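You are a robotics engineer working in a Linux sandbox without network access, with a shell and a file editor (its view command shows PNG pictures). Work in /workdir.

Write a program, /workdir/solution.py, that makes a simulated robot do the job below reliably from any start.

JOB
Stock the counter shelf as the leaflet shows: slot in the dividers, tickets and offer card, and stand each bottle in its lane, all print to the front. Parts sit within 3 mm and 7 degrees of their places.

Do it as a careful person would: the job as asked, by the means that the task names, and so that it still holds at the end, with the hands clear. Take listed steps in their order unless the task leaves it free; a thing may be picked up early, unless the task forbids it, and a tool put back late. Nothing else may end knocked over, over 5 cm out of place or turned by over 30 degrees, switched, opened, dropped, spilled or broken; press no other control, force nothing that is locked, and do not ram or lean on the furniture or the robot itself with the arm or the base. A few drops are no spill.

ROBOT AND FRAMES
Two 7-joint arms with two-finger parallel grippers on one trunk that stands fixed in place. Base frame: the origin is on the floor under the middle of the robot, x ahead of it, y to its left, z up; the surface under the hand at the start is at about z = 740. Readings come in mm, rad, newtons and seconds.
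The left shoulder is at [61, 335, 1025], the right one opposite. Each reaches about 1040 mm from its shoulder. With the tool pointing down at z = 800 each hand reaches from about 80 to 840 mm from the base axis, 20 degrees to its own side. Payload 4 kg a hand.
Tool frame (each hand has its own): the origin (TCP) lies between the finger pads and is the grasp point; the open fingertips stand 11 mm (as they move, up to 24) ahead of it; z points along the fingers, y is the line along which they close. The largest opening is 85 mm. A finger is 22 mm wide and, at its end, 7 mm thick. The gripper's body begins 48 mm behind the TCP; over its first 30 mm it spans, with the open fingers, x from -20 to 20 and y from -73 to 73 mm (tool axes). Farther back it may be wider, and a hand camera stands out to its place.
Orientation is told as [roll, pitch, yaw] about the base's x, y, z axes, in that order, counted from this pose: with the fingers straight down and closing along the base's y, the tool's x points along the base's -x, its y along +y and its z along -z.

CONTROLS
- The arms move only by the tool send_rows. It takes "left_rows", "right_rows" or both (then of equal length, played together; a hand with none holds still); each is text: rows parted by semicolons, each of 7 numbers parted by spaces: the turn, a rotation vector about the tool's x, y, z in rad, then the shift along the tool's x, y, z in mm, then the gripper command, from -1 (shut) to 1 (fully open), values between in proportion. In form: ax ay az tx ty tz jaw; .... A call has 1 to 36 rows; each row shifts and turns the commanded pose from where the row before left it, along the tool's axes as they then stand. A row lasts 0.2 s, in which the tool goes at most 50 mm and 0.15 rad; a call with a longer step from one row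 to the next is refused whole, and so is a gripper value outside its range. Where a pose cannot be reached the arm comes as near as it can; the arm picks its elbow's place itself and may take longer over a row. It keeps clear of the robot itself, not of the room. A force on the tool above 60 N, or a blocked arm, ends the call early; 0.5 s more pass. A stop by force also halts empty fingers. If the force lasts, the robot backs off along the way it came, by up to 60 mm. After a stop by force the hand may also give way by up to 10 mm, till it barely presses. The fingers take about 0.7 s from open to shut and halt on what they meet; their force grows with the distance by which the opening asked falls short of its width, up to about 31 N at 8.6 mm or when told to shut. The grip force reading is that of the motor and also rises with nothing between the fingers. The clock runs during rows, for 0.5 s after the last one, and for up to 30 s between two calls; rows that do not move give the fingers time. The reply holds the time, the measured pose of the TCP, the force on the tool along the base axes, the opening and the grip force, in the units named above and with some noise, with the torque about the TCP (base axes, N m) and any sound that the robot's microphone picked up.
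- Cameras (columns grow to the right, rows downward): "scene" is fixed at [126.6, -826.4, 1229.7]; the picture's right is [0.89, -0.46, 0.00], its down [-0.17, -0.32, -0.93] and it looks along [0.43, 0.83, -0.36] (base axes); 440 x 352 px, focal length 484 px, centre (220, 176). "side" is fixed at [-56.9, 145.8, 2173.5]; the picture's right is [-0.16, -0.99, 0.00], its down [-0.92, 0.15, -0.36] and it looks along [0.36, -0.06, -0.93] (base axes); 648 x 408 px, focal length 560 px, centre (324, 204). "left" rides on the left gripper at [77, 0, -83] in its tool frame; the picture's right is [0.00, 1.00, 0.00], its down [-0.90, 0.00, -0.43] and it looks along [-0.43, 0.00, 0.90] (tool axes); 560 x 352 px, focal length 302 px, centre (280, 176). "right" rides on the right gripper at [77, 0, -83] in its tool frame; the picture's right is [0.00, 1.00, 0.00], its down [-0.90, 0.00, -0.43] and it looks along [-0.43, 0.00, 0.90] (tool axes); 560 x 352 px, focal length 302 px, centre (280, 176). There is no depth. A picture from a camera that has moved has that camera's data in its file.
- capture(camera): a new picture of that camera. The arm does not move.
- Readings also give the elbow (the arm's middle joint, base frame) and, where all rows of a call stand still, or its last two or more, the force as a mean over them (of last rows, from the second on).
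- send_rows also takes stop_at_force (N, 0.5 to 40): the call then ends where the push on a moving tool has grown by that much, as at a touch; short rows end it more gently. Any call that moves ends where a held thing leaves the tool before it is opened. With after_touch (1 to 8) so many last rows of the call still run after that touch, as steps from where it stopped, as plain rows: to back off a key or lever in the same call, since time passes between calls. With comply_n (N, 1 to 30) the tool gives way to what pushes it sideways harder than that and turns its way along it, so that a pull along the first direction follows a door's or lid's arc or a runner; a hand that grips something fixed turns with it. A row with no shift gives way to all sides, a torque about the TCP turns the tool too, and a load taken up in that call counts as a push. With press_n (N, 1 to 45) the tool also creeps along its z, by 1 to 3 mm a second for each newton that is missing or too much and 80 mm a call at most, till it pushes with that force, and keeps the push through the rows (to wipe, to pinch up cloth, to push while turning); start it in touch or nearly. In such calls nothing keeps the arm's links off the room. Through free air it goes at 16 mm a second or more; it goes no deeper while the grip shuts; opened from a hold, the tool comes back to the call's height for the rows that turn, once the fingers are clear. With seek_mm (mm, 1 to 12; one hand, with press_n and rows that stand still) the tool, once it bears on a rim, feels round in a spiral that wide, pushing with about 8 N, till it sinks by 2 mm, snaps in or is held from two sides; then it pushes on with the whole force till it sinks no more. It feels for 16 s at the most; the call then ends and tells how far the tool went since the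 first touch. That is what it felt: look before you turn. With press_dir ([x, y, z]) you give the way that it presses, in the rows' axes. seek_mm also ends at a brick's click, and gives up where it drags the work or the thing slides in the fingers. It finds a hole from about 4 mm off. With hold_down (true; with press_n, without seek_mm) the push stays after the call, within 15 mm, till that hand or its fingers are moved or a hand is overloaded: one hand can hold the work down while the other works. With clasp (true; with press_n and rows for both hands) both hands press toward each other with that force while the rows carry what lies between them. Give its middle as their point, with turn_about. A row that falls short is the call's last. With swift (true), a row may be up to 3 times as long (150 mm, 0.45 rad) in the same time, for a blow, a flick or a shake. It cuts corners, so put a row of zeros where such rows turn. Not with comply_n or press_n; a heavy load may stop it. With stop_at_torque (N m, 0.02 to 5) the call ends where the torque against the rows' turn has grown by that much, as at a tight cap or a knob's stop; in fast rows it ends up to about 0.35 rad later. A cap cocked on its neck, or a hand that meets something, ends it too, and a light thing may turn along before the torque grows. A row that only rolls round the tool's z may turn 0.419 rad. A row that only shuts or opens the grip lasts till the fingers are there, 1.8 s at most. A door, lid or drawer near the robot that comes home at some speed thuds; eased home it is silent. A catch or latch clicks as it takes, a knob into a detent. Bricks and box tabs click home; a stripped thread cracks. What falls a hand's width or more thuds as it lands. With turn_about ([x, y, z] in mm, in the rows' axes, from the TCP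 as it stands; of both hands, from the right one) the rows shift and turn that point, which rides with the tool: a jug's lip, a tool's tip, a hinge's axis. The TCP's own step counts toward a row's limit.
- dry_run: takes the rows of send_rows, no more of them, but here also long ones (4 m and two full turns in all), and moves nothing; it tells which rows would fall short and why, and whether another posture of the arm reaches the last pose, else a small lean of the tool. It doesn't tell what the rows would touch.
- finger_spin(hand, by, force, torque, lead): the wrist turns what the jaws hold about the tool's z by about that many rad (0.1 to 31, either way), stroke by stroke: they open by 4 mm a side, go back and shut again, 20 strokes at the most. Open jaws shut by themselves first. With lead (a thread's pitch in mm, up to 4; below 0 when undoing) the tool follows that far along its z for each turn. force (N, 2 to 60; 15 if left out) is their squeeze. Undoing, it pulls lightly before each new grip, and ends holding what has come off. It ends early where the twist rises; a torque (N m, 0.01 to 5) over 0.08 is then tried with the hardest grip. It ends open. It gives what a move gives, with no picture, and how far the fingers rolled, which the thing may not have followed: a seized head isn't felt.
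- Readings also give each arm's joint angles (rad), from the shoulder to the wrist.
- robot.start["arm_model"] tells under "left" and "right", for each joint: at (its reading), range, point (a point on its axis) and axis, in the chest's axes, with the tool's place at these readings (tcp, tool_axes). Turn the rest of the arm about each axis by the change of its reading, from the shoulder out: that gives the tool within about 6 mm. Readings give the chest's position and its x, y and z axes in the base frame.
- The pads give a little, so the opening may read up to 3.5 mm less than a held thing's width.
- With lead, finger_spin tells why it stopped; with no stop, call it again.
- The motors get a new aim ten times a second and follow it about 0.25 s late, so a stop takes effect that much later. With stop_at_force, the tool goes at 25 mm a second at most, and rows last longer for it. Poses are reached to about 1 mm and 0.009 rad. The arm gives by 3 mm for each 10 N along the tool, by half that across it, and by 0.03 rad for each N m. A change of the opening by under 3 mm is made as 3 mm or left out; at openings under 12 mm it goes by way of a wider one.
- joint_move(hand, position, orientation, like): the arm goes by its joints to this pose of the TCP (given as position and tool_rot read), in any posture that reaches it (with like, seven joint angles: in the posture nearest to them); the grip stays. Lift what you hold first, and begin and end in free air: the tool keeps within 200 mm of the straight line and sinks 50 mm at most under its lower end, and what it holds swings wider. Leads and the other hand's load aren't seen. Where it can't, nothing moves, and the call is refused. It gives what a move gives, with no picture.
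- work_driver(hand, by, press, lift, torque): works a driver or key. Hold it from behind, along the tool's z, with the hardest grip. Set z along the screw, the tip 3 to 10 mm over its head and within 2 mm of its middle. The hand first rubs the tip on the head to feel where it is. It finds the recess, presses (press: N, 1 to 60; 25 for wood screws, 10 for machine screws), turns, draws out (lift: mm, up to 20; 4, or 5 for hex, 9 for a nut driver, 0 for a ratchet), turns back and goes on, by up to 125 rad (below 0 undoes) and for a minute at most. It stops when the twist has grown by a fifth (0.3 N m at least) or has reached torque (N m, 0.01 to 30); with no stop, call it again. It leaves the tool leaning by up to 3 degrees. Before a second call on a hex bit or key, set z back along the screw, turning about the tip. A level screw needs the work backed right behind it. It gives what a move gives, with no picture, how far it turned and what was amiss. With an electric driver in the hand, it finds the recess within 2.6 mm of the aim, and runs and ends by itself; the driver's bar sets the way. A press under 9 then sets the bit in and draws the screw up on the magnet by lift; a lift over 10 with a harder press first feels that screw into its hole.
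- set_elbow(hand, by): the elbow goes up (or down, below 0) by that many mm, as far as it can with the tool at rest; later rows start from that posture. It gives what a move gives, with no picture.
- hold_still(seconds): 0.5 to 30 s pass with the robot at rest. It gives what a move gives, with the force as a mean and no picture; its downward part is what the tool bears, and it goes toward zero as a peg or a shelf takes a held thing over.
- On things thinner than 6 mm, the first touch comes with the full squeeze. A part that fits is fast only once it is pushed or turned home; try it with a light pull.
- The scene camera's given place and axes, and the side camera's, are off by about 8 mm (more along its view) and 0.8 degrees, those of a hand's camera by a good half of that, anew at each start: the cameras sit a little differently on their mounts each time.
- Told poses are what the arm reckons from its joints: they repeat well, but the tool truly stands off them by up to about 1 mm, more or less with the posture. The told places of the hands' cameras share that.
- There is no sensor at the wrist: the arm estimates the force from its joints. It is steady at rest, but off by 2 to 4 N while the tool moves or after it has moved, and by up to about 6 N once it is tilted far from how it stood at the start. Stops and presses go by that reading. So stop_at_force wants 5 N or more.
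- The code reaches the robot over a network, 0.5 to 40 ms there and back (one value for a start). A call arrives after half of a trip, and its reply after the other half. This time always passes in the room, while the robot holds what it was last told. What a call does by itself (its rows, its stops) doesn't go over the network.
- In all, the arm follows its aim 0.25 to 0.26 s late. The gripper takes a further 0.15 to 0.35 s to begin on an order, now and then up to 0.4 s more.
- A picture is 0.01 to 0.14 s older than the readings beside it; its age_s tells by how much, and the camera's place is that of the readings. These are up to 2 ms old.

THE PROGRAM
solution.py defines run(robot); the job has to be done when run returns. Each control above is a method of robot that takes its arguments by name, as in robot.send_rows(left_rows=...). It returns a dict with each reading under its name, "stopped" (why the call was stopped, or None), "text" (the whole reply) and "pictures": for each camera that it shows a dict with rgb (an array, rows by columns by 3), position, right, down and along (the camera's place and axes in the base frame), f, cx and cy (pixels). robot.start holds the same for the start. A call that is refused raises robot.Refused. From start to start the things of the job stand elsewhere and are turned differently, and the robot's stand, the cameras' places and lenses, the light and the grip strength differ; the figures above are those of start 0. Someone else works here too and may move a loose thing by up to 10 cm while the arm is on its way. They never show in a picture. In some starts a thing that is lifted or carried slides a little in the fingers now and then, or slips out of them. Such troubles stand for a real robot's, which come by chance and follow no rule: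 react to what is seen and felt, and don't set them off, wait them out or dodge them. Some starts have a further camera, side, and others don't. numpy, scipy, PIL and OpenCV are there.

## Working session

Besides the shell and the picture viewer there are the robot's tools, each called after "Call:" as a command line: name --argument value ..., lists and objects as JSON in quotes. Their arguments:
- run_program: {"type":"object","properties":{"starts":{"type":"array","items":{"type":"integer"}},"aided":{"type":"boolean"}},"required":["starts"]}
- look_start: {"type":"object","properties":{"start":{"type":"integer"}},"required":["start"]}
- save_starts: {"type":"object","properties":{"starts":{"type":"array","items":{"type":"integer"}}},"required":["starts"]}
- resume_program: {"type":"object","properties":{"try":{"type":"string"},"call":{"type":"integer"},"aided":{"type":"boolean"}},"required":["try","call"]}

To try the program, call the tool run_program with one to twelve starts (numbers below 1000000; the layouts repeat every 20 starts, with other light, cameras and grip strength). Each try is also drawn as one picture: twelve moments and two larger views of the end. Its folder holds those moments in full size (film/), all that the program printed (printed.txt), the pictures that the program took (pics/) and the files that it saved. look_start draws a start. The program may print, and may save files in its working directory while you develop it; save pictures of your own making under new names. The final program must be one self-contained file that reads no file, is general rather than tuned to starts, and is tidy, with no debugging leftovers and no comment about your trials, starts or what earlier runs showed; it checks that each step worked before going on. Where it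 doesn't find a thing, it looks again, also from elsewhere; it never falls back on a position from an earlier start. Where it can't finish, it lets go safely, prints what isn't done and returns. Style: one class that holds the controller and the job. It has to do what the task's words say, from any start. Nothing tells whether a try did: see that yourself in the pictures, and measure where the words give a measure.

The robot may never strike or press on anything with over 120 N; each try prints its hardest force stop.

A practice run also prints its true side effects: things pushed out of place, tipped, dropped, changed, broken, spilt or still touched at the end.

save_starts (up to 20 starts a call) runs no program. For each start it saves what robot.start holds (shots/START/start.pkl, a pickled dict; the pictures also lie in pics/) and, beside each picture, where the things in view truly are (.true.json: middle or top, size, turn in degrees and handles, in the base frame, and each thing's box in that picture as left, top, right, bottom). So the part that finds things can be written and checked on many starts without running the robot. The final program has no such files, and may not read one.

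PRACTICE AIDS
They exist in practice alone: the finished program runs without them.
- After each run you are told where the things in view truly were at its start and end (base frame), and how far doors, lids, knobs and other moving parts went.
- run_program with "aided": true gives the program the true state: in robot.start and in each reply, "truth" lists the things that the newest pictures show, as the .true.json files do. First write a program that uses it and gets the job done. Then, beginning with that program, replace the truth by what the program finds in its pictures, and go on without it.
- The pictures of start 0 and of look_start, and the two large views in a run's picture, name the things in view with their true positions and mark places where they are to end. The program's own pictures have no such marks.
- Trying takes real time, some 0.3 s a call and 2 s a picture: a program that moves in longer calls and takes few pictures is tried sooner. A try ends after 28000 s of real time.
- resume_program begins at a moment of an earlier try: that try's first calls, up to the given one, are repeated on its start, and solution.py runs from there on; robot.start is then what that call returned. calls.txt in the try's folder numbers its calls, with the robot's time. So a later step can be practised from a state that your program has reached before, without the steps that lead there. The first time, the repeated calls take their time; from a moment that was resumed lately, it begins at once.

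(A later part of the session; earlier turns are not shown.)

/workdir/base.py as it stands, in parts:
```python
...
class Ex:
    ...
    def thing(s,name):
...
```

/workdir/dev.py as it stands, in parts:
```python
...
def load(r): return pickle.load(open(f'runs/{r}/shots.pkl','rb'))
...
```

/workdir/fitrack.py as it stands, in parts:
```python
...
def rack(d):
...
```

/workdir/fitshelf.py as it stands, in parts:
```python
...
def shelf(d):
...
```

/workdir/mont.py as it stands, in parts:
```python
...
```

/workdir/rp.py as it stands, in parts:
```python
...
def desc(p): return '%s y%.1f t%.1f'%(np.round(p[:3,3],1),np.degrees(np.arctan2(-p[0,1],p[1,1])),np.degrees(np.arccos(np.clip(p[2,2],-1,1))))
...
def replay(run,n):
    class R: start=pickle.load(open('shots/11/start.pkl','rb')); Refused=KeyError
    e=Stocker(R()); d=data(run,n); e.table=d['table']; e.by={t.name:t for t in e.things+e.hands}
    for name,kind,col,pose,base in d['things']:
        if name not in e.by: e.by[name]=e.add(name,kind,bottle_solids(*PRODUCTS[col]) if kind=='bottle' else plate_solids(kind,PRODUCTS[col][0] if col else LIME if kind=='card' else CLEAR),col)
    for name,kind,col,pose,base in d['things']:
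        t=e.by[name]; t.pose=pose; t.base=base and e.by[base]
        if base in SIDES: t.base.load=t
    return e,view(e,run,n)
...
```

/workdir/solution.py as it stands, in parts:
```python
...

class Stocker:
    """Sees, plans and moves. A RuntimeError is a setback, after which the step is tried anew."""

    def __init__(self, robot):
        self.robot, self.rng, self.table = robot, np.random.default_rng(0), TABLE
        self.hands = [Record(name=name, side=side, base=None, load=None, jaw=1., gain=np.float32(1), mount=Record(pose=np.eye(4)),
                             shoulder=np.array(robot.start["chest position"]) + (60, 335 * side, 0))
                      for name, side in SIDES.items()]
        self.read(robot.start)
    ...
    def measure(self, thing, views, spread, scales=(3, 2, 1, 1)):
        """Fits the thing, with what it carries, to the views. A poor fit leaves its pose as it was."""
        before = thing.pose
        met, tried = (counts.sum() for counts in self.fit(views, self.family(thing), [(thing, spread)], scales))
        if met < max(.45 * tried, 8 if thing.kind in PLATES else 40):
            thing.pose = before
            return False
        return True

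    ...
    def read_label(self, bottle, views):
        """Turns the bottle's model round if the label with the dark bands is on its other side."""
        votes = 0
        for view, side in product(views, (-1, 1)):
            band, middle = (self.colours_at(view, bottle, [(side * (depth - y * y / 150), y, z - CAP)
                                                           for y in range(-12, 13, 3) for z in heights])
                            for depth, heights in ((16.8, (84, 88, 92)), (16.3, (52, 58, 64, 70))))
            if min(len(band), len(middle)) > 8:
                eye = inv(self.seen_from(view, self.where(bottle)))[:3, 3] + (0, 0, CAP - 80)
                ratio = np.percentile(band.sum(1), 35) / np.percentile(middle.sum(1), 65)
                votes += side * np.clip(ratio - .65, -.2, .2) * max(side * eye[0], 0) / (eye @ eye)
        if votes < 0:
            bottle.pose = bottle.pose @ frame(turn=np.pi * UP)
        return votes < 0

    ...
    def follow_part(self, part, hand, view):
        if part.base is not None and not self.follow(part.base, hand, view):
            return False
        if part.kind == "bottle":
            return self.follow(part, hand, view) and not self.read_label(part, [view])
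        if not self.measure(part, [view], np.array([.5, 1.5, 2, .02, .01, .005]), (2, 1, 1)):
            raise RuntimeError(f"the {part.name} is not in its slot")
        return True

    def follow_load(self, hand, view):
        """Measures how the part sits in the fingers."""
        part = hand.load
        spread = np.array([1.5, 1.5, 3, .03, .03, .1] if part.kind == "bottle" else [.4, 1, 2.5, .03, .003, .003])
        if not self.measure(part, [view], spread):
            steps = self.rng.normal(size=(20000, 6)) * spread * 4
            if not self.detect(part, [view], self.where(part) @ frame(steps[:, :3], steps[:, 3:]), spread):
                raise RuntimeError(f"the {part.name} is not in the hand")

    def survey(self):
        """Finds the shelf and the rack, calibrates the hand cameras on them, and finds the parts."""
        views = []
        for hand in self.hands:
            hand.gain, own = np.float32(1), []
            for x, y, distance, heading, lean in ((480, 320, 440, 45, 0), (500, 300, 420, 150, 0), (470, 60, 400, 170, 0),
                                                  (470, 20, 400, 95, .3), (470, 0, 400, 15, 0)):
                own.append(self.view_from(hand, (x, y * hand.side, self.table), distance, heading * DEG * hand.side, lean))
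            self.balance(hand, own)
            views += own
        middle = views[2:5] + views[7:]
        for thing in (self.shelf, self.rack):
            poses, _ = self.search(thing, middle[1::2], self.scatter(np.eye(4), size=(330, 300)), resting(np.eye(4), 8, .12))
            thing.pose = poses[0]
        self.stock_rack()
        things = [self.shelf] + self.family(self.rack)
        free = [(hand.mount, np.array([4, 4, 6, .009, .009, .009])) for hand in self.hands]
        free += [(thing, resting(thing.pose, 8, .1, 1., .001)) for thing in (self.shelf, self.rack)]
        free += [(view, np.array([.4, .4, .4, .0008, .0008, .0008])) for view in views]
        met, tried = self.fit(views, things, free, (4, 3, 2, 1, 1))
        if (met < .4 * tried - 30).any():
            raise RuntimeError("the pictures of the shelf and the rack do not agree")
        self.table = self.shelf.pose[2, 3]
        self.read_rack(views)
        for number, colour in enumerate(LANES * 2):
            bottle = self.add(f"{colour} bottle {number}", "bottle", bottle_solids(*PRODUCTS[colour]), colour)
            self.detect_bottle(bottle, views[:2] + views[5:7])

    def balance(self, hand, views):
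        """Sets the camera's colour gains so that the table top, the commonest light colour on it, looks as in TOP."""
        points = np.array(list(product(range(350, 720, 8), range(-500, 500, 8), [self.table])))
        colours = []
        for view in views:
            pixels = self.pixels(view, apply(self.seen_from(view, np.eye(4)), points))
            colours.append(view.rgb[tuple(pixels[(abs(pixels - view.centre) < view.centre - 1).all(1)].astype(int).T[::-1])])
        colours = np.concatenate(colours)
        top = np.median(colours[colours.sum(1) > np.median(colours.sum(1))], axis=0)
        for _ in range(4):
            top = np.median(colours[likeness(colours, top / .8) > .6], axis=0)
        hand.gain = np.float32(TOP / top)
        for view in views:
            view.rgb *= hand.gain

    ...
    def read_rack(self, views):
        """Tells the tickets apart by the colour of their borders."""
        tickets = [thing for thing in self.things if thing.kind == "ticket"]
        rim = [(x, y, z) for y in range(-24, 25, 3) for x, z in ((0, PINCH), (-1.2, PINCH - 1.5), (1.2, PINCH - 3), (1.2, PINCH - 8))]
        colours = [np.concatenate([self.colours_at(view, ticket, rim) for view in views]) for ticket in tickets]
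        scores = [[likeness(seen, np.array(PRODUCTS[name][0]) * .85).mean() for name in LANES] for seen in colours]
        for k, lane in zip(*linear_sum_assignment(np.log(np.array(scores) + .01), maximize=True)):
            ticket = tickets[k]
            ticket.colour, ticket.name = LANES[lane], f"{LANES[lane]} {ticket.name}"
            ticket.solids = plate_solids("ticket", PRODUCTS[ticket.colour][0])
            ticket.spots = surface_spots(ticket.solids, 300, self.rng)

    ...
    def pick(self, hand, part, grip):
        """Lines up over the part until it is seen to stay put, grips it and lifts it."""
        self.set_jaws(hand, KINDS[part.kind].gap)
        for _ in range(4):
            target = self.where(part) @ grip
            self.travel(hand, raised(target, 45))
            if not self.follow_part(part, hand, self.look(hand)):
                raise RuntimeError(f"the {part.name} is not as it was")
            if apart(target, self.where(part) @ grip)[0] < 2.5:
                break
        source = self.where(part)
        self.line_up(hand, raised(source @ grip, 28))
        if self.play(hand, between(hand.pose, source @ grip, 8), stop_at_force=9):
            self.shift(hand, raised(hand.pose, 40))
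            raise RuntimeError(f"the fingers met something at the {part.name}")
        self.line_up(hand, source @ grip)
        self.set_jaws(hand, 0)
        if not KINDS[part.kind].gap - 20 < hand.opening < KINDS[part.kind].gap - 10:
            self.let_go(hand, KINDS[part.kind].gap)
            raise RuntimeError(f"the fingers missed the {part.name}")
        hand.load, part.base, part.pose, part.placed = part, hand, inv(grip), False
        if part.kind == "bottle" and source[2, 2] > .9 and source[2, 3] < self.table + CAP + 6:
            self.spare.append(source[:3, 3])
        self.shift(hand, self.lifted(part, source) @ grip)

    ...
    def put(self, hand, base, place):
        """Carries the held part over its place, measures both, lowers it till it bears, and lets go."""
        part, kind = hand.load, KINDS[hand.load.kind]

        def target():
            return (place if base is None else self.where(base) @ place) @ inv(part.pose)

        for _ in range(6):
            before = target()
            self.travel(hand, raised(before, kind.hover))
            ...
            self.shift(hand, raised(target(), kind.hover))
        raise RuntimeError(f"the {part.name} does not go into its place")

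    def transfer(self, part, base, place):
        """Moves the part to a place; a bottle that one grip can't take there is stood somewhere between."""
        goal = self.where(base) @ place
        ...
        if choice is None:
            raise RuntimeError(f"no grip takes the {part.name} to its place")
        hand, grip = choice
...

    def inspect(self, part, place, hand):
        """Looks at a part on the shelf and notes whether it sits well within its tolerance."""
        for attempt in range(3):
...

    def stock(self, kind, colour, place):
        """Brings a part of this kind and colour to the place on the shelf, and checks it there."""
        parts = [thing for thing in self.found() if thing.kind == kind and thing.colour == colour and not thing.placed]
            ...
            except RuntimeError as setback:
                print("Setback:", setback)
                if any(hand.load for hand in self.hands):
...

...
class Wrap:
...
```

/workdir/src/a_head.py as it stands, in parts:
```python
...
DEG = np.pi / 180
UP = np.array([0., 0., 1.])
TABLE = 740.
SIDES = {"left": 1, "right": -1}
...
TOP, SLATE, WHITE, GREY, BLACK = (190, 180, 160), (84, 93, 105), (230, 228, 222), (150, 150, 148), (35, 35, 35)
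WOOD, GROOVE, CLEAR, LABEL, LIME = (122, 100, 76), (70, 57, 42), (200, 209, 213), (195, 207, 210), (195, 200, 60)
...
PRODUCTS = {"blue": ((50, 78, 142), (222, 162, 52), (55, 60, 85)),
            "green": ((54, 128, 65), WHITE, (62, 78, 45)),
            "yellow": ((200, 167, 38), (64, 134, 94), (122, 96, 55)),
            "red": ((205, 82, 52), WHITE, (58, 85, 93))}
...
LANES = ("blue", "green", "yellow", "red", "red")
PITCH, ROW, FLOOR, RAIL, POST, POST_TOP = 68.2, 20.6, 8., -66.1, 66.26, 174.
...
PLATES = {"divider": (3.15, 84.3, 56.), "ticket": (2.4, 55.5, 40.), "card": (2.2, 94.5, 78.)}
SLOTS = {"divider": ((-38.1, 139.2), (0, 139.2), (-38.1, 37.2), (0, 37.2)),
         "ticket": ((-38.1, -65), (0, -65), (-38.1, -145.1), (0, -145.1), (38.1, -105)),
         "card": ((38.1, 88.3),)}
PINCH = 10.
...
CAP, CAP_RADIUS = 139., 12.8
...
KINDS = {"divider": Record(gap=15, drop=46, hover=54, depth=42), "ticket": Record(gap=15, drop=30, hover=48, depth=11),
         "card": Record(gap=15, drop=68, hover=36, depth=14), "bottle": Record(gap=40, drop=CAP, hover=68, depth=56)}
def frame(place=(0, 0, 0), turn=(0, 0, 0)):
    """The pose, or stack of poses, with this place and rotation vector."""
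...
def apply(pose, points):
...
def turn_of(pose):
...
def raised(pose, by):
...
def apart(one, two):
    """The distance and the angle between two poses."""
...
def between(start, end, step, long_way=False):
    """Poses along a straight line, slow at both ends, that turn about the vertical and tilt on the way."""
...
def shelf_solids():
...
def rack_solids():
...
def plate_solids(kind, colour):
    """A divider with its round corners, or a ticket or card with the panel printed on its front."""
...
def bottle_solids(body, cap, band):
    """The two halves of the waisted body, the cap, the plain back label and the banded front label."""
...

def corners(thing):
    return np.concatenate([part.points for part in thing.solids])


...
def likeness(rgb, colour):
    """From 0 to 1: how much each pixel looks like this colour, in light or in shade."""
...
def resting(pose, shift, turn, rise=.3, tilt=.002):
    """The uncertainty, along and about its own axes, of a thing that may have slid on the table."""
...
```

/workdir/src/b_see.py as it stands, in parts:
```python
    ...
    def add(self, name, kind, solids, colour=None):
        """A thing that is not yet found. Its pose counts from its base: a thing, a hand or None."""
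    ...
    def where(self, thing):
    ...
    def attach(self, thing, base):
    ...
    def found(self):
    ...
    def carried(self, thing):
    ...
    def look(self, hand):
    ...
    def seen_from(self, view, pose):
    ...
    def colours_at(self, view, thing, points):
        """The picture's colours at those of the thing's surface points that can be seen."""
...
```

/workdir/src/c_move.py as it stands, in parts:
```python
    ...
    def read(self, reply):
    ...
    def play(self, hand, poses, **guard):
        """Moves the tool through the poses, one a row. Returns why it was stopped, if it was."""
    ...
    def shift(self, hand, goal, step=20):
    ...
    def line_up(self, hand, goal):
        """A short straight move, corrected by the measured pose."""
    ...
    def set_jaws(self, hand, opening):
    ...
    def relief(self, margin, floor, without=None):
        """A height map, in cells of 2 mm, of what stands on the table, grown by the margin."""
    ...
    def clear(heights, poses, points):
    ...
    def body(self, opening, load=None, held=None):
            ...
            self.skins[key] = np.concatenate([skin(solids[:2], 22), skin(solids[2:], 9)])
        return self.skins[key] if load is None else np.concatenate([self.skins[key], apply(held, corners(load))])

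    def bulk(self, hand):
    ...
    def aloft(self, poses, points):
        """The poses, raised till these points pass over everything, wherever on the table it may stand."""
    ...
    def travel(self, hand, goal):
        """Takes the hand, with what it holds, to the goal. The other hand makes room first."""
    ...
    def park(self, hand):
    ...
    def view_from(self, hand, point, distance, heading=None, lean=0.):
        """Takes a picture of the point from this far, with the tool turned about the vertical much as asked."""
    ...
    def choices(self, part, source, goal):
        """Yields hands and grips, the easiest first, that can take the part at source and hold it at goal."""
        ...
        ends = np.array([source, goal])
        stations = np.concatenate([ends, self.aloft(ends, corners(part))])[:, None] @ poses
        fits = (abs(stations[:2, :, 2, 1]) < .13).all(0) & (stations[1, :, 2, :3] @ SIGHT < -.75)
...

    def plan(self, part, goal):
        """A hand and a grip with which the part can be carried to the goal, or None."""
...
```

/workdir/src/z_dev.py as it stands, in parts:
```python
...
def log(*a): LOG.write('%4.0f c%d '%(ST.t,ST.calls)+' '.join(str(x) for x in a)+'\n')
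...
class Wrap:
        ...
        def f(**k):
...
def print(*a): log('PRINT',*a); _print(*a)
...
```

```bash
cd /workdir && sed -i 's/def corners(thing)/def vertices(thing)/' src/a_head.py && sed -i 's/corners(load)/vertices(load)/; s/corners(part)/vertices(part)/' src/c_move.py && cat > src/d_job.py <<'E'
    # ---------------------------------------------------------------- knowing where things are

    def measure(self, thing, views, spread, scales=(3, 2, 1, 1)):
        """Fits the thing, with what it carries, to the views. A poor fit leaves its pose as it was."""
        before = thing.pose
        met, tried = (counts.sum() for counts in self.fit(views, [thing] + self.carried(thing), [(thing, spread)], scales))
        if met < max(.45 * tried, 8 if thing.kind in PLATES else 40):
            thing.pose = before
            return False
        return True

    def detect(self, thing, views, *searches):
        """Looks for the thing. Each search is a stack of guessed poses in the base frame and their spread."""
        before = thing.pose
        candidates = [(score, pose, spread) for guesses, spread in searches
                      for pose, score in zip(*self.search(thing, views, guesses, spread)) if score > .15]
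        for _, pose, spread in sorted(candidates, key=lambda candidate: -candidate[0])[:4]:
            thing.pose = pose if thing.base is None else inv(self.where(thing.base)) @ pose
            if self.measure(thing, views, spread + (1, 1, 1, 0, 0, 0), (4, 3, 2, 1, 1)):
                return True
        thing.pose = before
        return False

    def scatter(self, posture, centre, size, turn=np.pi, count=50000):
        """A search for a thing that rests on the table in this posture."""
        places = np.c_[centre + self.rng.uniform(-1, 1, (count, 2)) * size, np.full(count, self.table)]
        return frame(places, np.outer(self.rng.uniform(-turn, turn, count), UP)) @ posture, resting(posture, 8, .12, 1.2)

    def find_bottles(self, views, centre, size):
        """Looks for the missing bottles, standing or lying, and once more when their neighbours are known."""
        for _ in range(2):
            absent, progress = set(), False
            for bottle in self.things:
                if bottle.kind != "bottle" or bottle.pose is not None or bottle.colour in absent:
                    continue
                if self.detect(bottle, views, *(self.scatter(posture, centre, size) for posture in (STANDING, LYING))):
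                    self.read_label(bottle, views)
                    progress = True
                else:
                    absent.add(bottle.colour)
            if not progress:
                return

    def read_label(self, bottle, views):
        """Turns the bottle's model round if the label with the dark bands is on its other side."""
        votes = 0
        for view, side in product(views, (-1, 1)):
            band, middle = (self.colours_at(view, bottle, [(side * (depth - y * y / 150), y, z - CAP)
                                                           for y in range(-12, 13, 3) for z in heights])
                            for depth, heights in ((16.8, (84, 88, 92)), (16.3, (52, 58, 64, 70))))
            if min(len(band), len(middle)) > 8:
                eye = inv(self.seen_from(view, self.where(bottle)))[:3, 3] + (0, 0, CAP - 80)
                ratio = np.percentile(band.sum(1), 35) / np.percentile(middle.sum(1), 65)
                votes += side * np.clip(ratio - .65, -.2, .2) * max(side * eye[0], 0) / (eye @ eye)
        if votes < 0:
            bottle.pose = bottle.pose @ frame(turn=np.pi * UP)
        return votes < 0

    def views_of(self, hand, point):
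        """Two pictures of the place, from sides that vary from call to call."""
        heading = self.rng.uniform(10, 70)
        return [self.view_from(hand, (*point, self.table), 400, (heading + more) * DEG * hand.side) for more in (0, 100)]

    def recount(self, hand, point):
        """Finds the loose bottles about this place anew."""
        views = self.views_of(hand, point)
        for bottle in self.found():
            if (bottle.kind == "bottle" and bottle.base is None and norm(bottle.pose[:2, 3] - point) < 330
                    and not self.measure(bottle, views, resting(bottle.pose, 3, .1, .7))):
                bottle.pose = None
        self.find_bottles(views, point, 300)

    def follow(self, stand, hand, view):
        """Measures the shelf or the rack. Returns whether it was in the view; if not, it is found from elsewhere."""
        posture = frame(turn=turn_of(stand.pose)[2] * UP)
        last = stand.pose[:2, 3]
        stand.pose = frame((*last, self.table)) @ posture
        if self.measure(stand, [view], resting(posture, 3, .02, .7, .003)):
            return True
        for attempt in range(3):
            if self.detect(stand, self.views_of(hand, last), self.scatter(posture, last, 120 + 60 * attempt, .6)):
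                return False
        raise RuntimeError(f"the {stand.name} is nowhere to be seen")

    def follow_part(self, part, hand, view):
        """Measures a resting part. Returns whether it was in the view, much as expected."""
        if part.base is not None and not self.follow(part.base, hand, view):
            return False
        if part.kind != "bottle":
            if not self.measure(part, [view], np.array([.5, 1.5, 2, .02, .01, .005]), (2, 1, 1)):
                raise RuntimeError(f"the {part.name} is not in its slot")
            return True
        if self.measure(part, [view], resting(self.where(part), 3, .1, .7, .003)):
            return not self.read_label(part, [view])
        self.attach(part, None)
        self.recount(hand, part.pose[:2, 3])
        return False

    def follow_load(self, hand, view):
        """Measures how the part sits in the fingers."""
        part = hand.load
        spread = np.array([1.5, 1.5, 3, .03, .03, .1] if part.kind == "bottle" else [.4, 1, 2.5, .03, .003, .003])
        if not self.measure(part, [view], spread):
            steps = self.rng.normal(size=(20000, 6)) * spread * 4
            if not self.detect(part, [view], (self.where(part) @ frame(steps[:, :3], steps[:, 3:]), spread)):
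                raise RuntimeError(f"the {part.name} is not seen in the hand")

    def survey(self):
        """Finds the shelf and the rack, calibrates the hand cameras on them, and finds the parts."""
        views = []
        for hand in self.hands:
            hand.gain, hand.mount.pose, own = np.float32(1), np.eye(4), []
            for x, y, distance, heading, lean in ((480, 320, 440, 45, 0), (500, 300, 420, 150, 0), (470, 60, 400, 170, 0),
                                                  (470, 20, 400, 95, .3), (470, 0, 400, 15, 0)):
                own.append(self.view_from(hand, (x, y * hand.side, self.table), distance, heading * DEG * hand.side, lean))
            self.balance(hand, own)
            views += own
        for stand in (self.shelf, self.rack):
            stand.pose = self.search(stand, [views[k] for k in (3, 4, 7, 9)], *self.scatter(np.eye(4), (520, 0), 300, count=80000))[0][0]
        free = [(hand.mount, np.array([4, 4, 6, .009, .009, .009])) for hand in self.hands]
        free += [(stand, resting(stand.pose, 8, .1, 1., .001)) for stand in (self.shelf, self.rack)]
        free += [(view, np.array([.4, .4, .4, .0008, .0008, .0008])) for view in views]
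        met, tried = self.fit(views, self.found(), free, (4, 3, 2, 1, 1))
        if (met < .4 * tried - 30).any():
            raise RuntimeError("the pictures of the shelf and the rack do not agree")
        self.table = self.shelf.pose[2, 3]
        self.read_rack(views)
        for hand, own in zip(self.hands, (views[:2], views[5:7])):
            self.find_bottles(own, (520, 340 * hand.side), (300, 280))

    def balance(self, hand, views):
        """Sets the camera's colour gains so that the table top, the commonest light colour on it, looks as in TOP."""
        points = np.array(list(product(range(350, 720, 8), range(-500, 500, 8), [self.table])))
        colours = []
        for view in views:
            pixels = self.pixels(view, apply(self.seen_from(view, np.eye(4)), points))
            colours.append(view.rgb[tuple(pixels[(abs(pixels - view.centre) < view.centre - 1).all(1)].astype(int).T[::-1])])
        colours = np.concatenate(colours)
        top = np.median(colours[colours.sum(1) > np.median(colours.sum(1))], axis=0)
        for _ in range(4):
            top = np.median(colours[likeness(colours, top / .8) > .6], axis=0)
        hand.gain = np.float32(TOP / top)
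        for view in views:
            view.rgb *= hand.gain

    def read_rack(self, views):
        """Tells the tickets apart by the colour of their borders."""
        tickets = [thing for thing in self.things if thing.kind == "ticket"]
        rim = [(x, y, z) for y in range(-24, 25, 3) for x, z in ((0, PINCH), (-1.2, PINCH - 1.5), (1.2, PINCH - 3), (1.2, PINCH - 8))]
        colours = [np.concatenate([self.colours_at(view, ticket, rim) for view in views]) for ticket in tickets]
        scores = [[likeness(seen, np.array(PRODUCTS[name][0]) * .85).mean() for name in LANES] for seen in colours]
        for k, lane in zip(*linear_sum_assignment(np.log(np.array(scores) + .01), maximize=True)):
            ticket = tickets[k]
            ticket.colour, ticket.name = LANES[lane], f"{LANES[lane]} {ticket.name}"
            ticket.solids = plate_solids("ticket", PRODUCTS[ticket.colour][0])

    # ---------------------------------------------------------------- handling parts

    def pick(self, hand, part, grip):
        """Lines up over the part until it is seen to stay put, and grips it."""
        kind = KINDS[part.kind]
        self.set_jaws(hand, kind.gap)
        for _ in range(4):
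            target = self.where(part) @ grip
            self.travel(hand, raised(target, 50))
            if not self.follow_part(part, hand, self.look(hand)):
                raise RuntimeError(f"the {part.name} is not as it was")
            if apart(target, self.where(part) @ grip)[0] < 4:
                break
        target = self.where(part) @ grip
        self.line_up(hand, raised(target, 28))
        if self.play(hand, between(hand.pose, target, 8), stop_at_force=9):
            self.shift(hand, raised(hand.pose, 40))
            raise RuntimeError(f"the fingers met something at the {part.name}")
        self.line_up(hand, target)
        self.set_jaws(hand, 0)
        if not kind.gap - 20 < hand.opening < kind.gap - 10:
            self.let_go(hand, kind.gap)
            raise RuntimeError(f"the fingers missed the {part.name}")
        part.origin = part.base, part.pose
        if part.kind == "bottle" and part.base is None and part.pose[2, 2] > .9:
            self.spare.append(part.pose[:3, 3])
        hand.load, part.base, part.pose, part.placed = part, hand, inv(grip), False

    def let_go(self, hand, opening, base=None):
        if hand.load is not None:
            self.attach(hand.load, base)
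            hand.load = None
        self.set_jaws(hand, opening)
        self.shift(hand, raised(hand.pose, 45))

    def put(self, hand, base, place):
        """Carries the held part over its place, measures both from high and low, lowers it till it bears, and lets go."""
        part, kind = hand.load, KINDS[hand.load.kind]

        def over(height):
            return raised((place if base is None else self.where(base) @ place) @ inv(part.pose), height)

        def as_expected(distance):
            before, view = over(0), self.look(hand)
            self.follow_load(hand, view)
            return (base is None or self.follow(base, hand, view)) and np.less(apart(before, over(0)), (distance, distance / 50)).all()

        for _ in range(6):
            self.travel(hand, self.aloft(over(kind.hover), self.bulk(hand)))
            if not as_expected(8):
                continue
            if hand.pose[2, 3] > over(kind.hover + 20)[2, 3]:
                self.shift(hand, over(hand.pose[2, 3] - over(0)[2, 3]))
                if self.play(hand, between(hand.pose, over(kind.hover), 7), stop_at_force=8) or not as_expected(4):
                    continue
            self.line_up(hand, over(kind.depth + 6))
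            self.play(hand, [over(by) for by in (*range(kind.depth + 2, 4, -4), *np.arange(4, -7, -1.5))], stop_at_force=6)
            if hand.pose[2, 3] < over(min(kind.depth - 4, 9))[2, 3]:
                self.let_go(hand, kind.gap, base)
                part.pose = place
                return
        raise RuntimeError(f"the {part.name} does not go into its place")

    def transfer(self, part, base, place):
        """Moves the part to a place; a bottle that one grip can't take there is stood somewhere between."""
        goal = self.where(base) @ place
        choice = self.plan(part, goal)
        if choice is None and part.kind == "bottle":
            source, heights = self.where(part), self.relief(8, -10, part)
            own = source[:3, 3] if source[2, 2] > .5 else source[:3, 3] - 60 * source[:3, 2] + (CAP - 16.5) * UP
            for spot, turn in product([own] + self.spare, np.arange(12) * 150 * DEG):
                stand = frame(spot, turn * UP)
                if self.clear(heights, stand, vertices(part)) and any(True for _ in self.choices(part, stand, goal)):
                    choice = self.plan(part, stand)
                    if choice:
                        base, place = None, stand
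                        break
        if choice is None:
            raise RuntimeError(f"no grip takes the {part.name} to its place")
        hand, grip = choice
        self.pick(hand, part, grip)
        self.put(hand, base, place)
        return hand

    def inspect(self, part, place, hand):
        """Looks at a part on the shelf and notes whether it sits well within its tolerance."""
        for attempt in range(3):
            steep = hand.pose[2, 2] < -.85 and norm(hand.pose[:3, 3] - self.where(part)[:3, 3]) < 90
            view = self.look(hand) if steep and not attempt else self.view_from(hand, self.where(part)[:3, 3], 210)
            if self.follow_part(part, hand, view) or part.base is None:
                break
        if part.base is self.shelf:
            middle = frame((PINCH - KINDS[part.kind].drop) / 2 * UP)
            distance, angle = apart(part.pose @ middle, place @ middle)
            part.placed = distance < 2 and angle < 4 * DEG

    def choose(self, kind, colour, place):
        """The part for a place: the nearest that is not yet placed. Missing bottles are looked for."""
        for attempt in range(5):
            parts = [thing for thing in self.found() if (thing.kind, thing.colour) == (kind, colour) and not thing.placed]
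            if parts:
                return min(parts, key=lambda part: (part.base is not self.shelf, norm(self.where(part)[:2, 3] - (200, 0))))
            hand = self.hands[attempt % 2]
            self.recount(hand, self.shelf.pose[:2, 3] + (-40, (340 - 85 * attempt) * hand.side))
        raise RuntimeError(f"no {colour} {kind} is to be seen")

    def stock(self, kind, colour, place):
        """Brings a part of this kind and colour to the place on the shelf, and checks it there."""
        for _ in range(4):
            try:
                part = self.choose(kind, colour, place)
                hand = self.transfer(part, self.shelf, place)
                if part.base is self.shelf:
                    self.inspect(part, place, hand)
                if part.placed:
                    return
            except RuntimeError as setback:
                print("Setback:", setback)
                if any(hand.load for hand in self.hands):
                    raise
        raise RuntimeError(f"the {kind} is not in its place")

    def work(self):
        self.active = "right"
        self.survey()
        lanes = [((2 - lane) * PITCH, colour) for lane, colour in enumerate(LANES)]
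        for y, _ in lanes[1:]:
            self.stock("divider", None, frame((0, y + PITCH / 2, FLOOR + KINDS["divider"].drop), np.pi / 2 * UP))
        for y, colour in lanes:
            self.stock("ticket", colour, frame((RAIL, y, FLOOR + KINDS["ticket"].drop)))
        for x, (y, colour) in product((ROW, -ROW), lanes):
            self.stock("bottle", colour, frame((x, y, FLOOR + CAP)))
        self.stock("card", None, frame((POST, 0, 160 + KINDS["card"].drop)))
        for hand in self.hands:
            self.park(hand)


def run(robot):
    Stocker(robot).work()
E
cat > src/b_init.py <<'E'
    def __init__(self, robot):
        self.robot, self.rng, self.table = robot, np.random.default_rng(0), TABLE
        self.hands = [Record(name=name, side=side, base=None, load=None, jaw=1., gain=np.float32(1), mount=Record(pose=np.eye(4)),
                             shoulder=np.array(robot.start["chest position"]) + (60, 335 * side, 0))
                      for name, side in SIDES.items()]
        self.read(robot.start)
        self.active, self.things, self.spare, self.skins = None, [], [], {}
        self.shelf = self.add("shelf", "shelf", shelf_solids())
        self.rack = self.add("rack", "rack", rack_solids())
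        for kind, slots in SLOTS.items():
            for number, slot in enumerate(slots):
                part = self.add(f"{kind} {number}", kind, plate_solids(kind, LIME if kind == "card" else CLEAR))
                part.base, part.pose = self.rack, frame((*slot, FLOOR + KINDS[kind].drop))
        for number, colour in enumerate(LANES * 2):
            self.add(f"{colour} bottle {number}", "bottle", bottle_solids(*PRODUCTS[colour]), colour)

E
python - <<'E'
def sub(path,a,b,count=1):
    s=open(path).read(); assert a in s,(path,a); open(path,'w').write(s.replace(a,b,count))
sub('/workdir/src/a_head.py','''class Stocker:''','''STANDING, LYING = frame((CAP + 4) * UP), frame(20.5 * UP, (0, np.pi / 2, 0))


class Stocker:''')
sub('/workdir/rp.py','''        if name not in e.by: e.by[name]=e.add(name,kind,bottle_solids(*PRODUCTS[col]) if kind=='bottle' else plate_solids(kind,PRODUCTS[col][0] if col else LIME if kind=='card' else CLEAR),col)
''','''        if name not in e.by:
            t=e.by[name]=e.by[name.split(' ',1)[1]]; t.name=name; t.colour=col; t.solids=plate_solids(kind,PRODUCTS[col][0])
''')
sub('/workdir/rp.py','''        t=e.by[name]; t.pose=pose; t.base=base and e.by[base]''','''        t=e.by[name]; t.pose=pose; t.base=base and e.by[base]''')
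E
cat > sv.py <<'E'
"offline survey on saved views"
from rp import *
def survey(run,verbose=True,first=1):
    class R: start=pickle.load(open('shots/11/start.pkl','rb')); Refused=KeyError
    e=Stocker(R()); e.by={t.name:t for t in e.things+e.hands}; n=[first-1]; e.views=[]
    def vf(hand,*a,**k):
        n[0]+=1; v=view(e,run,n[0],first); e.views.append(v); return v
    e.view_from=vf; t0=time.time(); f=e.fit; s=e.search
    def fit(views,things,free,scales=(3,2,1,1)):
        r=f(views,things,free,scales)
        if verbose: print('%5.1f fit'%(time.time()-t0),getattr(free[0][0],'name','calib'),r[0].sum(),r[1].sum(),np.round(r[0]/(r[1]+1),2) if len(free)>1 else '')
        return r
    def search(t,*a):
        r=s(t,*a)
        if verbose: print('%5.1f search'%(time.time()-t0),t.name,np.round(r[1][:4]*100),desc(r[0][0]) if len(r[0]) else '')
        return r
    e.fit=fit; e.search=search; e.survey(); e.time=time.time()-t0
    return e
if __name__=='__main__':
    e=survey(sys.argv[1])
    for t in e.things: print(t.name,t.pose is not None and desc(e.where(t)))
E
python sv.py 008
```

```text
Traceback (most recent call last):
  File "<stdin>", line 3, in <module>
  File "<stdin>", line 2, in sub
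AssertionError: ('/workdir/src/a_head.py', 'class Stocker:')
Traceback (most recent call last):
  File "/workdir/sv.py", line 20, in <module>
    e=survey(sys.argv[1])
  File "/workdir/sv.py", line 5, in survey
    e=Stocker(R()); e.by={t.name:t for t in e.things+e.hands}; n=[first-1]; e.views=[]
      ^^^^^^^
NameError: name 'Stocker' is not defined
```

```bash
cd /workdir && head -3 src_old008/b_init.py; tail -3 src/a_head.py; python - <<'E'
def sub(path,a,b,count=1):
    s=open(path).read(); assert a in s,(path,a); open(path,'w').write(s.replace(a,b,count))
s=open('src/b_init.py').read()
open('src/b_init.py','w').write('''class Stocker:
    """Sees, plans and moves. A RuntimeError is a setback, after which the step is tried anew."""

'''+s)
sub('src/d_job.py','''for posture in (STANDING, LYING))):''','''for posture in postures)):''')
sub('src/d_job.py','''        for _ in range(2):
            absent''','''        postures = frame((CAP + 4) * UP), frame(20.5 * UP, (0, np.pi / 2, 0))
        for _ in range(2):
            absent''')
sub('/workdir/rp.py','''        if name not in e.by: e.by[name]=e.add(name,kind,bottle_solids(*PRODUCTS[col]) if kind=='bottle' else plate_solids(kind,PRODUCTS[col][0] if col else LIME if kind=='card' else CLEAR),col)
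''','''        if name not in e.by:
            t=e.by[name]=e.by[name.split(' ',1)[1]]; t.name=name; t.colour=col; t.solids=plate_solids(kind,PRODUCTS[col][0])
''')
E
python sv.py 008
```

```text
class Stocker:
    """Sees, plans and moves. A RuntimeError is a setback, after which the step is tried anew."""

    return np.r_[np.hypot(shift * level, rise * upright), np.hypot(turn * upright, tilt * level)]


  1.1 search shelf [44. 41. 37. 36.] [500.3  22.7 742. ] y4.8 t0.1
  2.1 search rack [32. 31. 31. 31.] [251.1 164.  739.2] y45.5 t0.3
  6.9 fit calib 8650.0 15074 [0.7  0.41 0.51 0.58 0.52 0.9  0.78 0.67 0.51 0.67]
  7.3 search blue bottle 0 [39. 36. 35. 35.] [772.  418.7 884.7] y-140.0 t0.3
  7.6 search blue bottle 0 [16. 16. 16. 16.] [410.7 154.7 761.8] y172.0 t90.2
  7.7 fit blue bottle 0 20.0 231 
  7.8 fit blue bottle 0 19.0 56 
  7.8 fit blue bottle 0 15.0 137 
  7.9 fit blue bottle 0 9.0 39 
  8.2 search green bottle 1 [36. 35. 35. 35.] [821.8 368.5 883.3] y160.7 t0.4
  8.5 search green bottle 1 [29. 29. 27. 24.] [742.8 544.9 763.5] y-134.9 t89.9
  8.5 fit green bottle 1 9.0 36 
  8.6 fit green bottle 1 39.0 211 
  8.7 fit green bottle 1 6.0 39 
  8.7 fit green bottle 1 12.0 160 
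  9.1 search yellow bottle 2 [40. 39. 39. 38.] [811.1 362.  882. ] y167.6 t0.2
  9.4 search yellow bottle 2 [27. 24. 23. 22.] [257.1 191.3 761.8] y136.6 t90.0
  9.4 fit yellow bottle 2 10.0 41 
  9.5 fit yellow bottle 2 3.0 34 
  9.6 fit yellow bottle 2 19.0 164 
  9.7 fit yellow bottle 2 12.0 163 
 10.0 search red bottle 3 [36. 35. 34. 33.] [550.2 302.2 884.6] y-89.9 t0.2
 10.3 search red bottle 3 [44. 44. 41. 39.] [478.3 288.6 761.4] y-85.2 t89.9
 10.4 fit red bottle 3 363.0 457 
 10.8 search red bottle 4 [32. 31. 31. 30.] [548.8 302.7 884.3] y-89.4 t0.1
 11.1 search red bottle 4 [46. 43. 39. 38.] [380.9 407.6 763.2] y96.7 t90.0
 11.2 fit red bottle 4 343.0 446 
 11.5 search red bottle 8 [33. 33. 31. 30.] [557.8 305.3 884.3] y-89.7 t0.1
 11.8 search red bottle 8 [46. 43. 42. 40.] [554.  294.6 762.1] y-87.9 t89.9
 12.0 fit red bottle 8 383.0 450 
 12.3 search red bottle 9 [31. 31. 29. 28.] [711.1 511.4 886.6] y-99.0 t0.0
 12.7 search red bottle 9 [44. 39. 29. 29.] [312.  273.4 763.2] y-86.5 t90.0
 12.8 fit red bottle 9 410.0 462 
 13.2 search blue bottle 0 [39. 39. 38. 36.] [811.2 206.8 885.1] y-134.8 t0.3
 13.5 search blue bottle 0 [20. 19. 18. 17.] [418.4  33.2 762.2] y175.6 t89.8
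 13.6 fit blue bottle 0 20.0 66 
 13.6 fit blue bottle 0 10.0 37 
 13.8 fit blue bottle 0 28.0 246 
 13.8 fit blue bottle 0 24.0 139 
 14.2 search green bottle 1 [31. 30. 30. 29.] [778.3 362.  885.2] y-166.8 t0.3
 14.5 search green bottle 1 [30. 29. 28. 28.] [741.  535.9 764.4] y-141.9 t90.1
 14.6 fit green bottle 1 32.0 131 
 14.6 fit green bottle 1 10.0 66 
 14.7 fit green bottle 1 16.0 70 
 14.8 fit green bottle 1 10.0 39 
 15.1 search yellow bottle 2 [39. 35. 35. 35.] [805.  361.5 886.6] y168.4 t0.1
 15.4 search yellow bottle 2 [25. 24. 23. 21.] [257.8 188.7 761.6] y139.7 t90.0
 15.5 fit yellow bottle 2 10.0 39 
 15.5 fit yellow bottle 2 8.0 39 
 15.6 fit yellow bottle 2 25.0 206 
 15.7 fit yellow bottle 2 11.0 150 
 16.0 search blue bottle 0 [46. 41. 38. 36.] [ 506.1 -351.1  883.9] y-156.8 t0.3
 16.4 search blue bottle 0 [23. 23. 22. 21.] [ 547.5 -291.4  762.5] y54.8 t89.9
 16.5 fit blue bottle 0 448.0 488 
 16.9 search green bottle 1 [53. 38. 36. 35.] [ 412.3 -369.6  885.5] y100.8 t0.1
 17.2 search green bottle 1 [28. 27. 26. 26.] [ 366.5 -593.4  765.6] y157.8 t89.9
 17.3 fit green bottle 1 370.0 403 
 17.7 search yellow bottle 2 [49. 44. 39. 38.] [ 499.3 -258.   885.1] y130.3 t0.4
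 18.0 search yellow bottle 2 [33. 31. 30. 29.] [ 568.1 -271.   763.1] y117.4 t90.1
 18.1 fit yellow bottle 2 381.0 515 
 18.5 search blue bottle 5 [44. 33. 31. 26.] [ 415.2 -261.5  885.1] y19.4 t0.2
 18.8 search blue bottle 5 [23. 20. 20. 20.] [ 224.4 -184.1  759.5] y126.8 t89.9
 19.0 fit blue bottle 5 400.0 438 
 19.4 search green bottle 6 [36. 33. 31. 29.] [ 585.3 -251.5  883.1] y-21.3 t0.4
 19.7 search green bottle 6 [30. 29. 29. 29.] [ 366.4 -593.1  761.5] y150.5 t90.0
 19.9 fit green bottle 6 296.0 391 
 20.2 search yellow bottle 7 [43. 39. 36. 30.] [ 594.2 -344.4  884.8] y-85.1 t0.2
 20.6 search yellow bottle 7 [31. 31. 29. 28.] [ 582.9 -257.5  763. ] y109.7 t90.2
 20.8 fit yellow bottle 7 463.0 520 
shelf [503.1  22.9 741.5] y3.4 t0.0
rack [256.9 165.  738.7] y43.0 t0.3
divider 0 [134.4 240.7 793.4] y43.0 t0.3
divider 1 [162.2 266.7 793.4] y43.0 t0.3
divider 2 [203.9 166.1 792.9] y43.0 t0.3
divider 3 [231.8 192.1 792.9] y43.0 t0.3
blue ticket 0 [273.5  91.4 776.4] y43.0 t0.3
red ticket 1 [301.4 117.4 776.3] y43.0 t0.3
green ticket 2 [328.2  32.8 775.9] y43.0 t0.3
red ticket 3 [356.   58.8 775.9] y43.0 t0.3
yellow ticket 4 [356.5 114.1 776.1] y43.0 t0.3
card 0 [224.9 255.4 815.1] y43.0 t0.3
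blue bottle 0 [ 507.  -352.4  884. ] y-155.5 t0.2
green bottle 1 [ 412.9 -369.4  884.6] y100.9 t0.2
yellow bottle 2 [ 499.4 -256.3  884.1] y134.9 t0.4
red bottle 3 [476.2 287.4 762.3] y-85.6 t90.0
red bottle 4 [384.1 409.2 761.8] y94.6 t90.0
blue bottle 5 [ 414.2 -262.9  884.4] y25.6 t0.2
green bottle 6 [ 584.2 -249.9  883.5] y-30.9 t0.4
yellow bottle 7 [ 591.8 -345.3  884.3] y-75.8 t0.2
red bottle 8 [557.4 293.7 762.3] y-85.5 t89.9
red bottle 9 [313.3 274.8 762.1] y-85.6 t90.1
```

```bash
cd /workdir
cat > build.py <<'E'
import sys
parts=['a_head','b_init','b_see','c_move','d_job']+([] if 'final' in sys.argv else ['z_dev'])
s=''.join(open(f'src/{p}.py').read() for p in parts)
for a in sys.argv[1:]:
    if a!='final': s+=open(f'src/x_{a}.py').read()
open('solution.py','w').write(s)
compile(s,'solution.py','exec')
E
cat > src/x_shots.py <<'E'
class Shots(Dev):
    def search(s,*a): raise SystemError
def run(robot):
    s=Shots(Wrap(robot)); s.active='right'
    try: s.survey()
    except SystemError: pass
    log('END real %.0f'%(time.time()-T0))
E
python build.py shots
```

```text
(no output)
```

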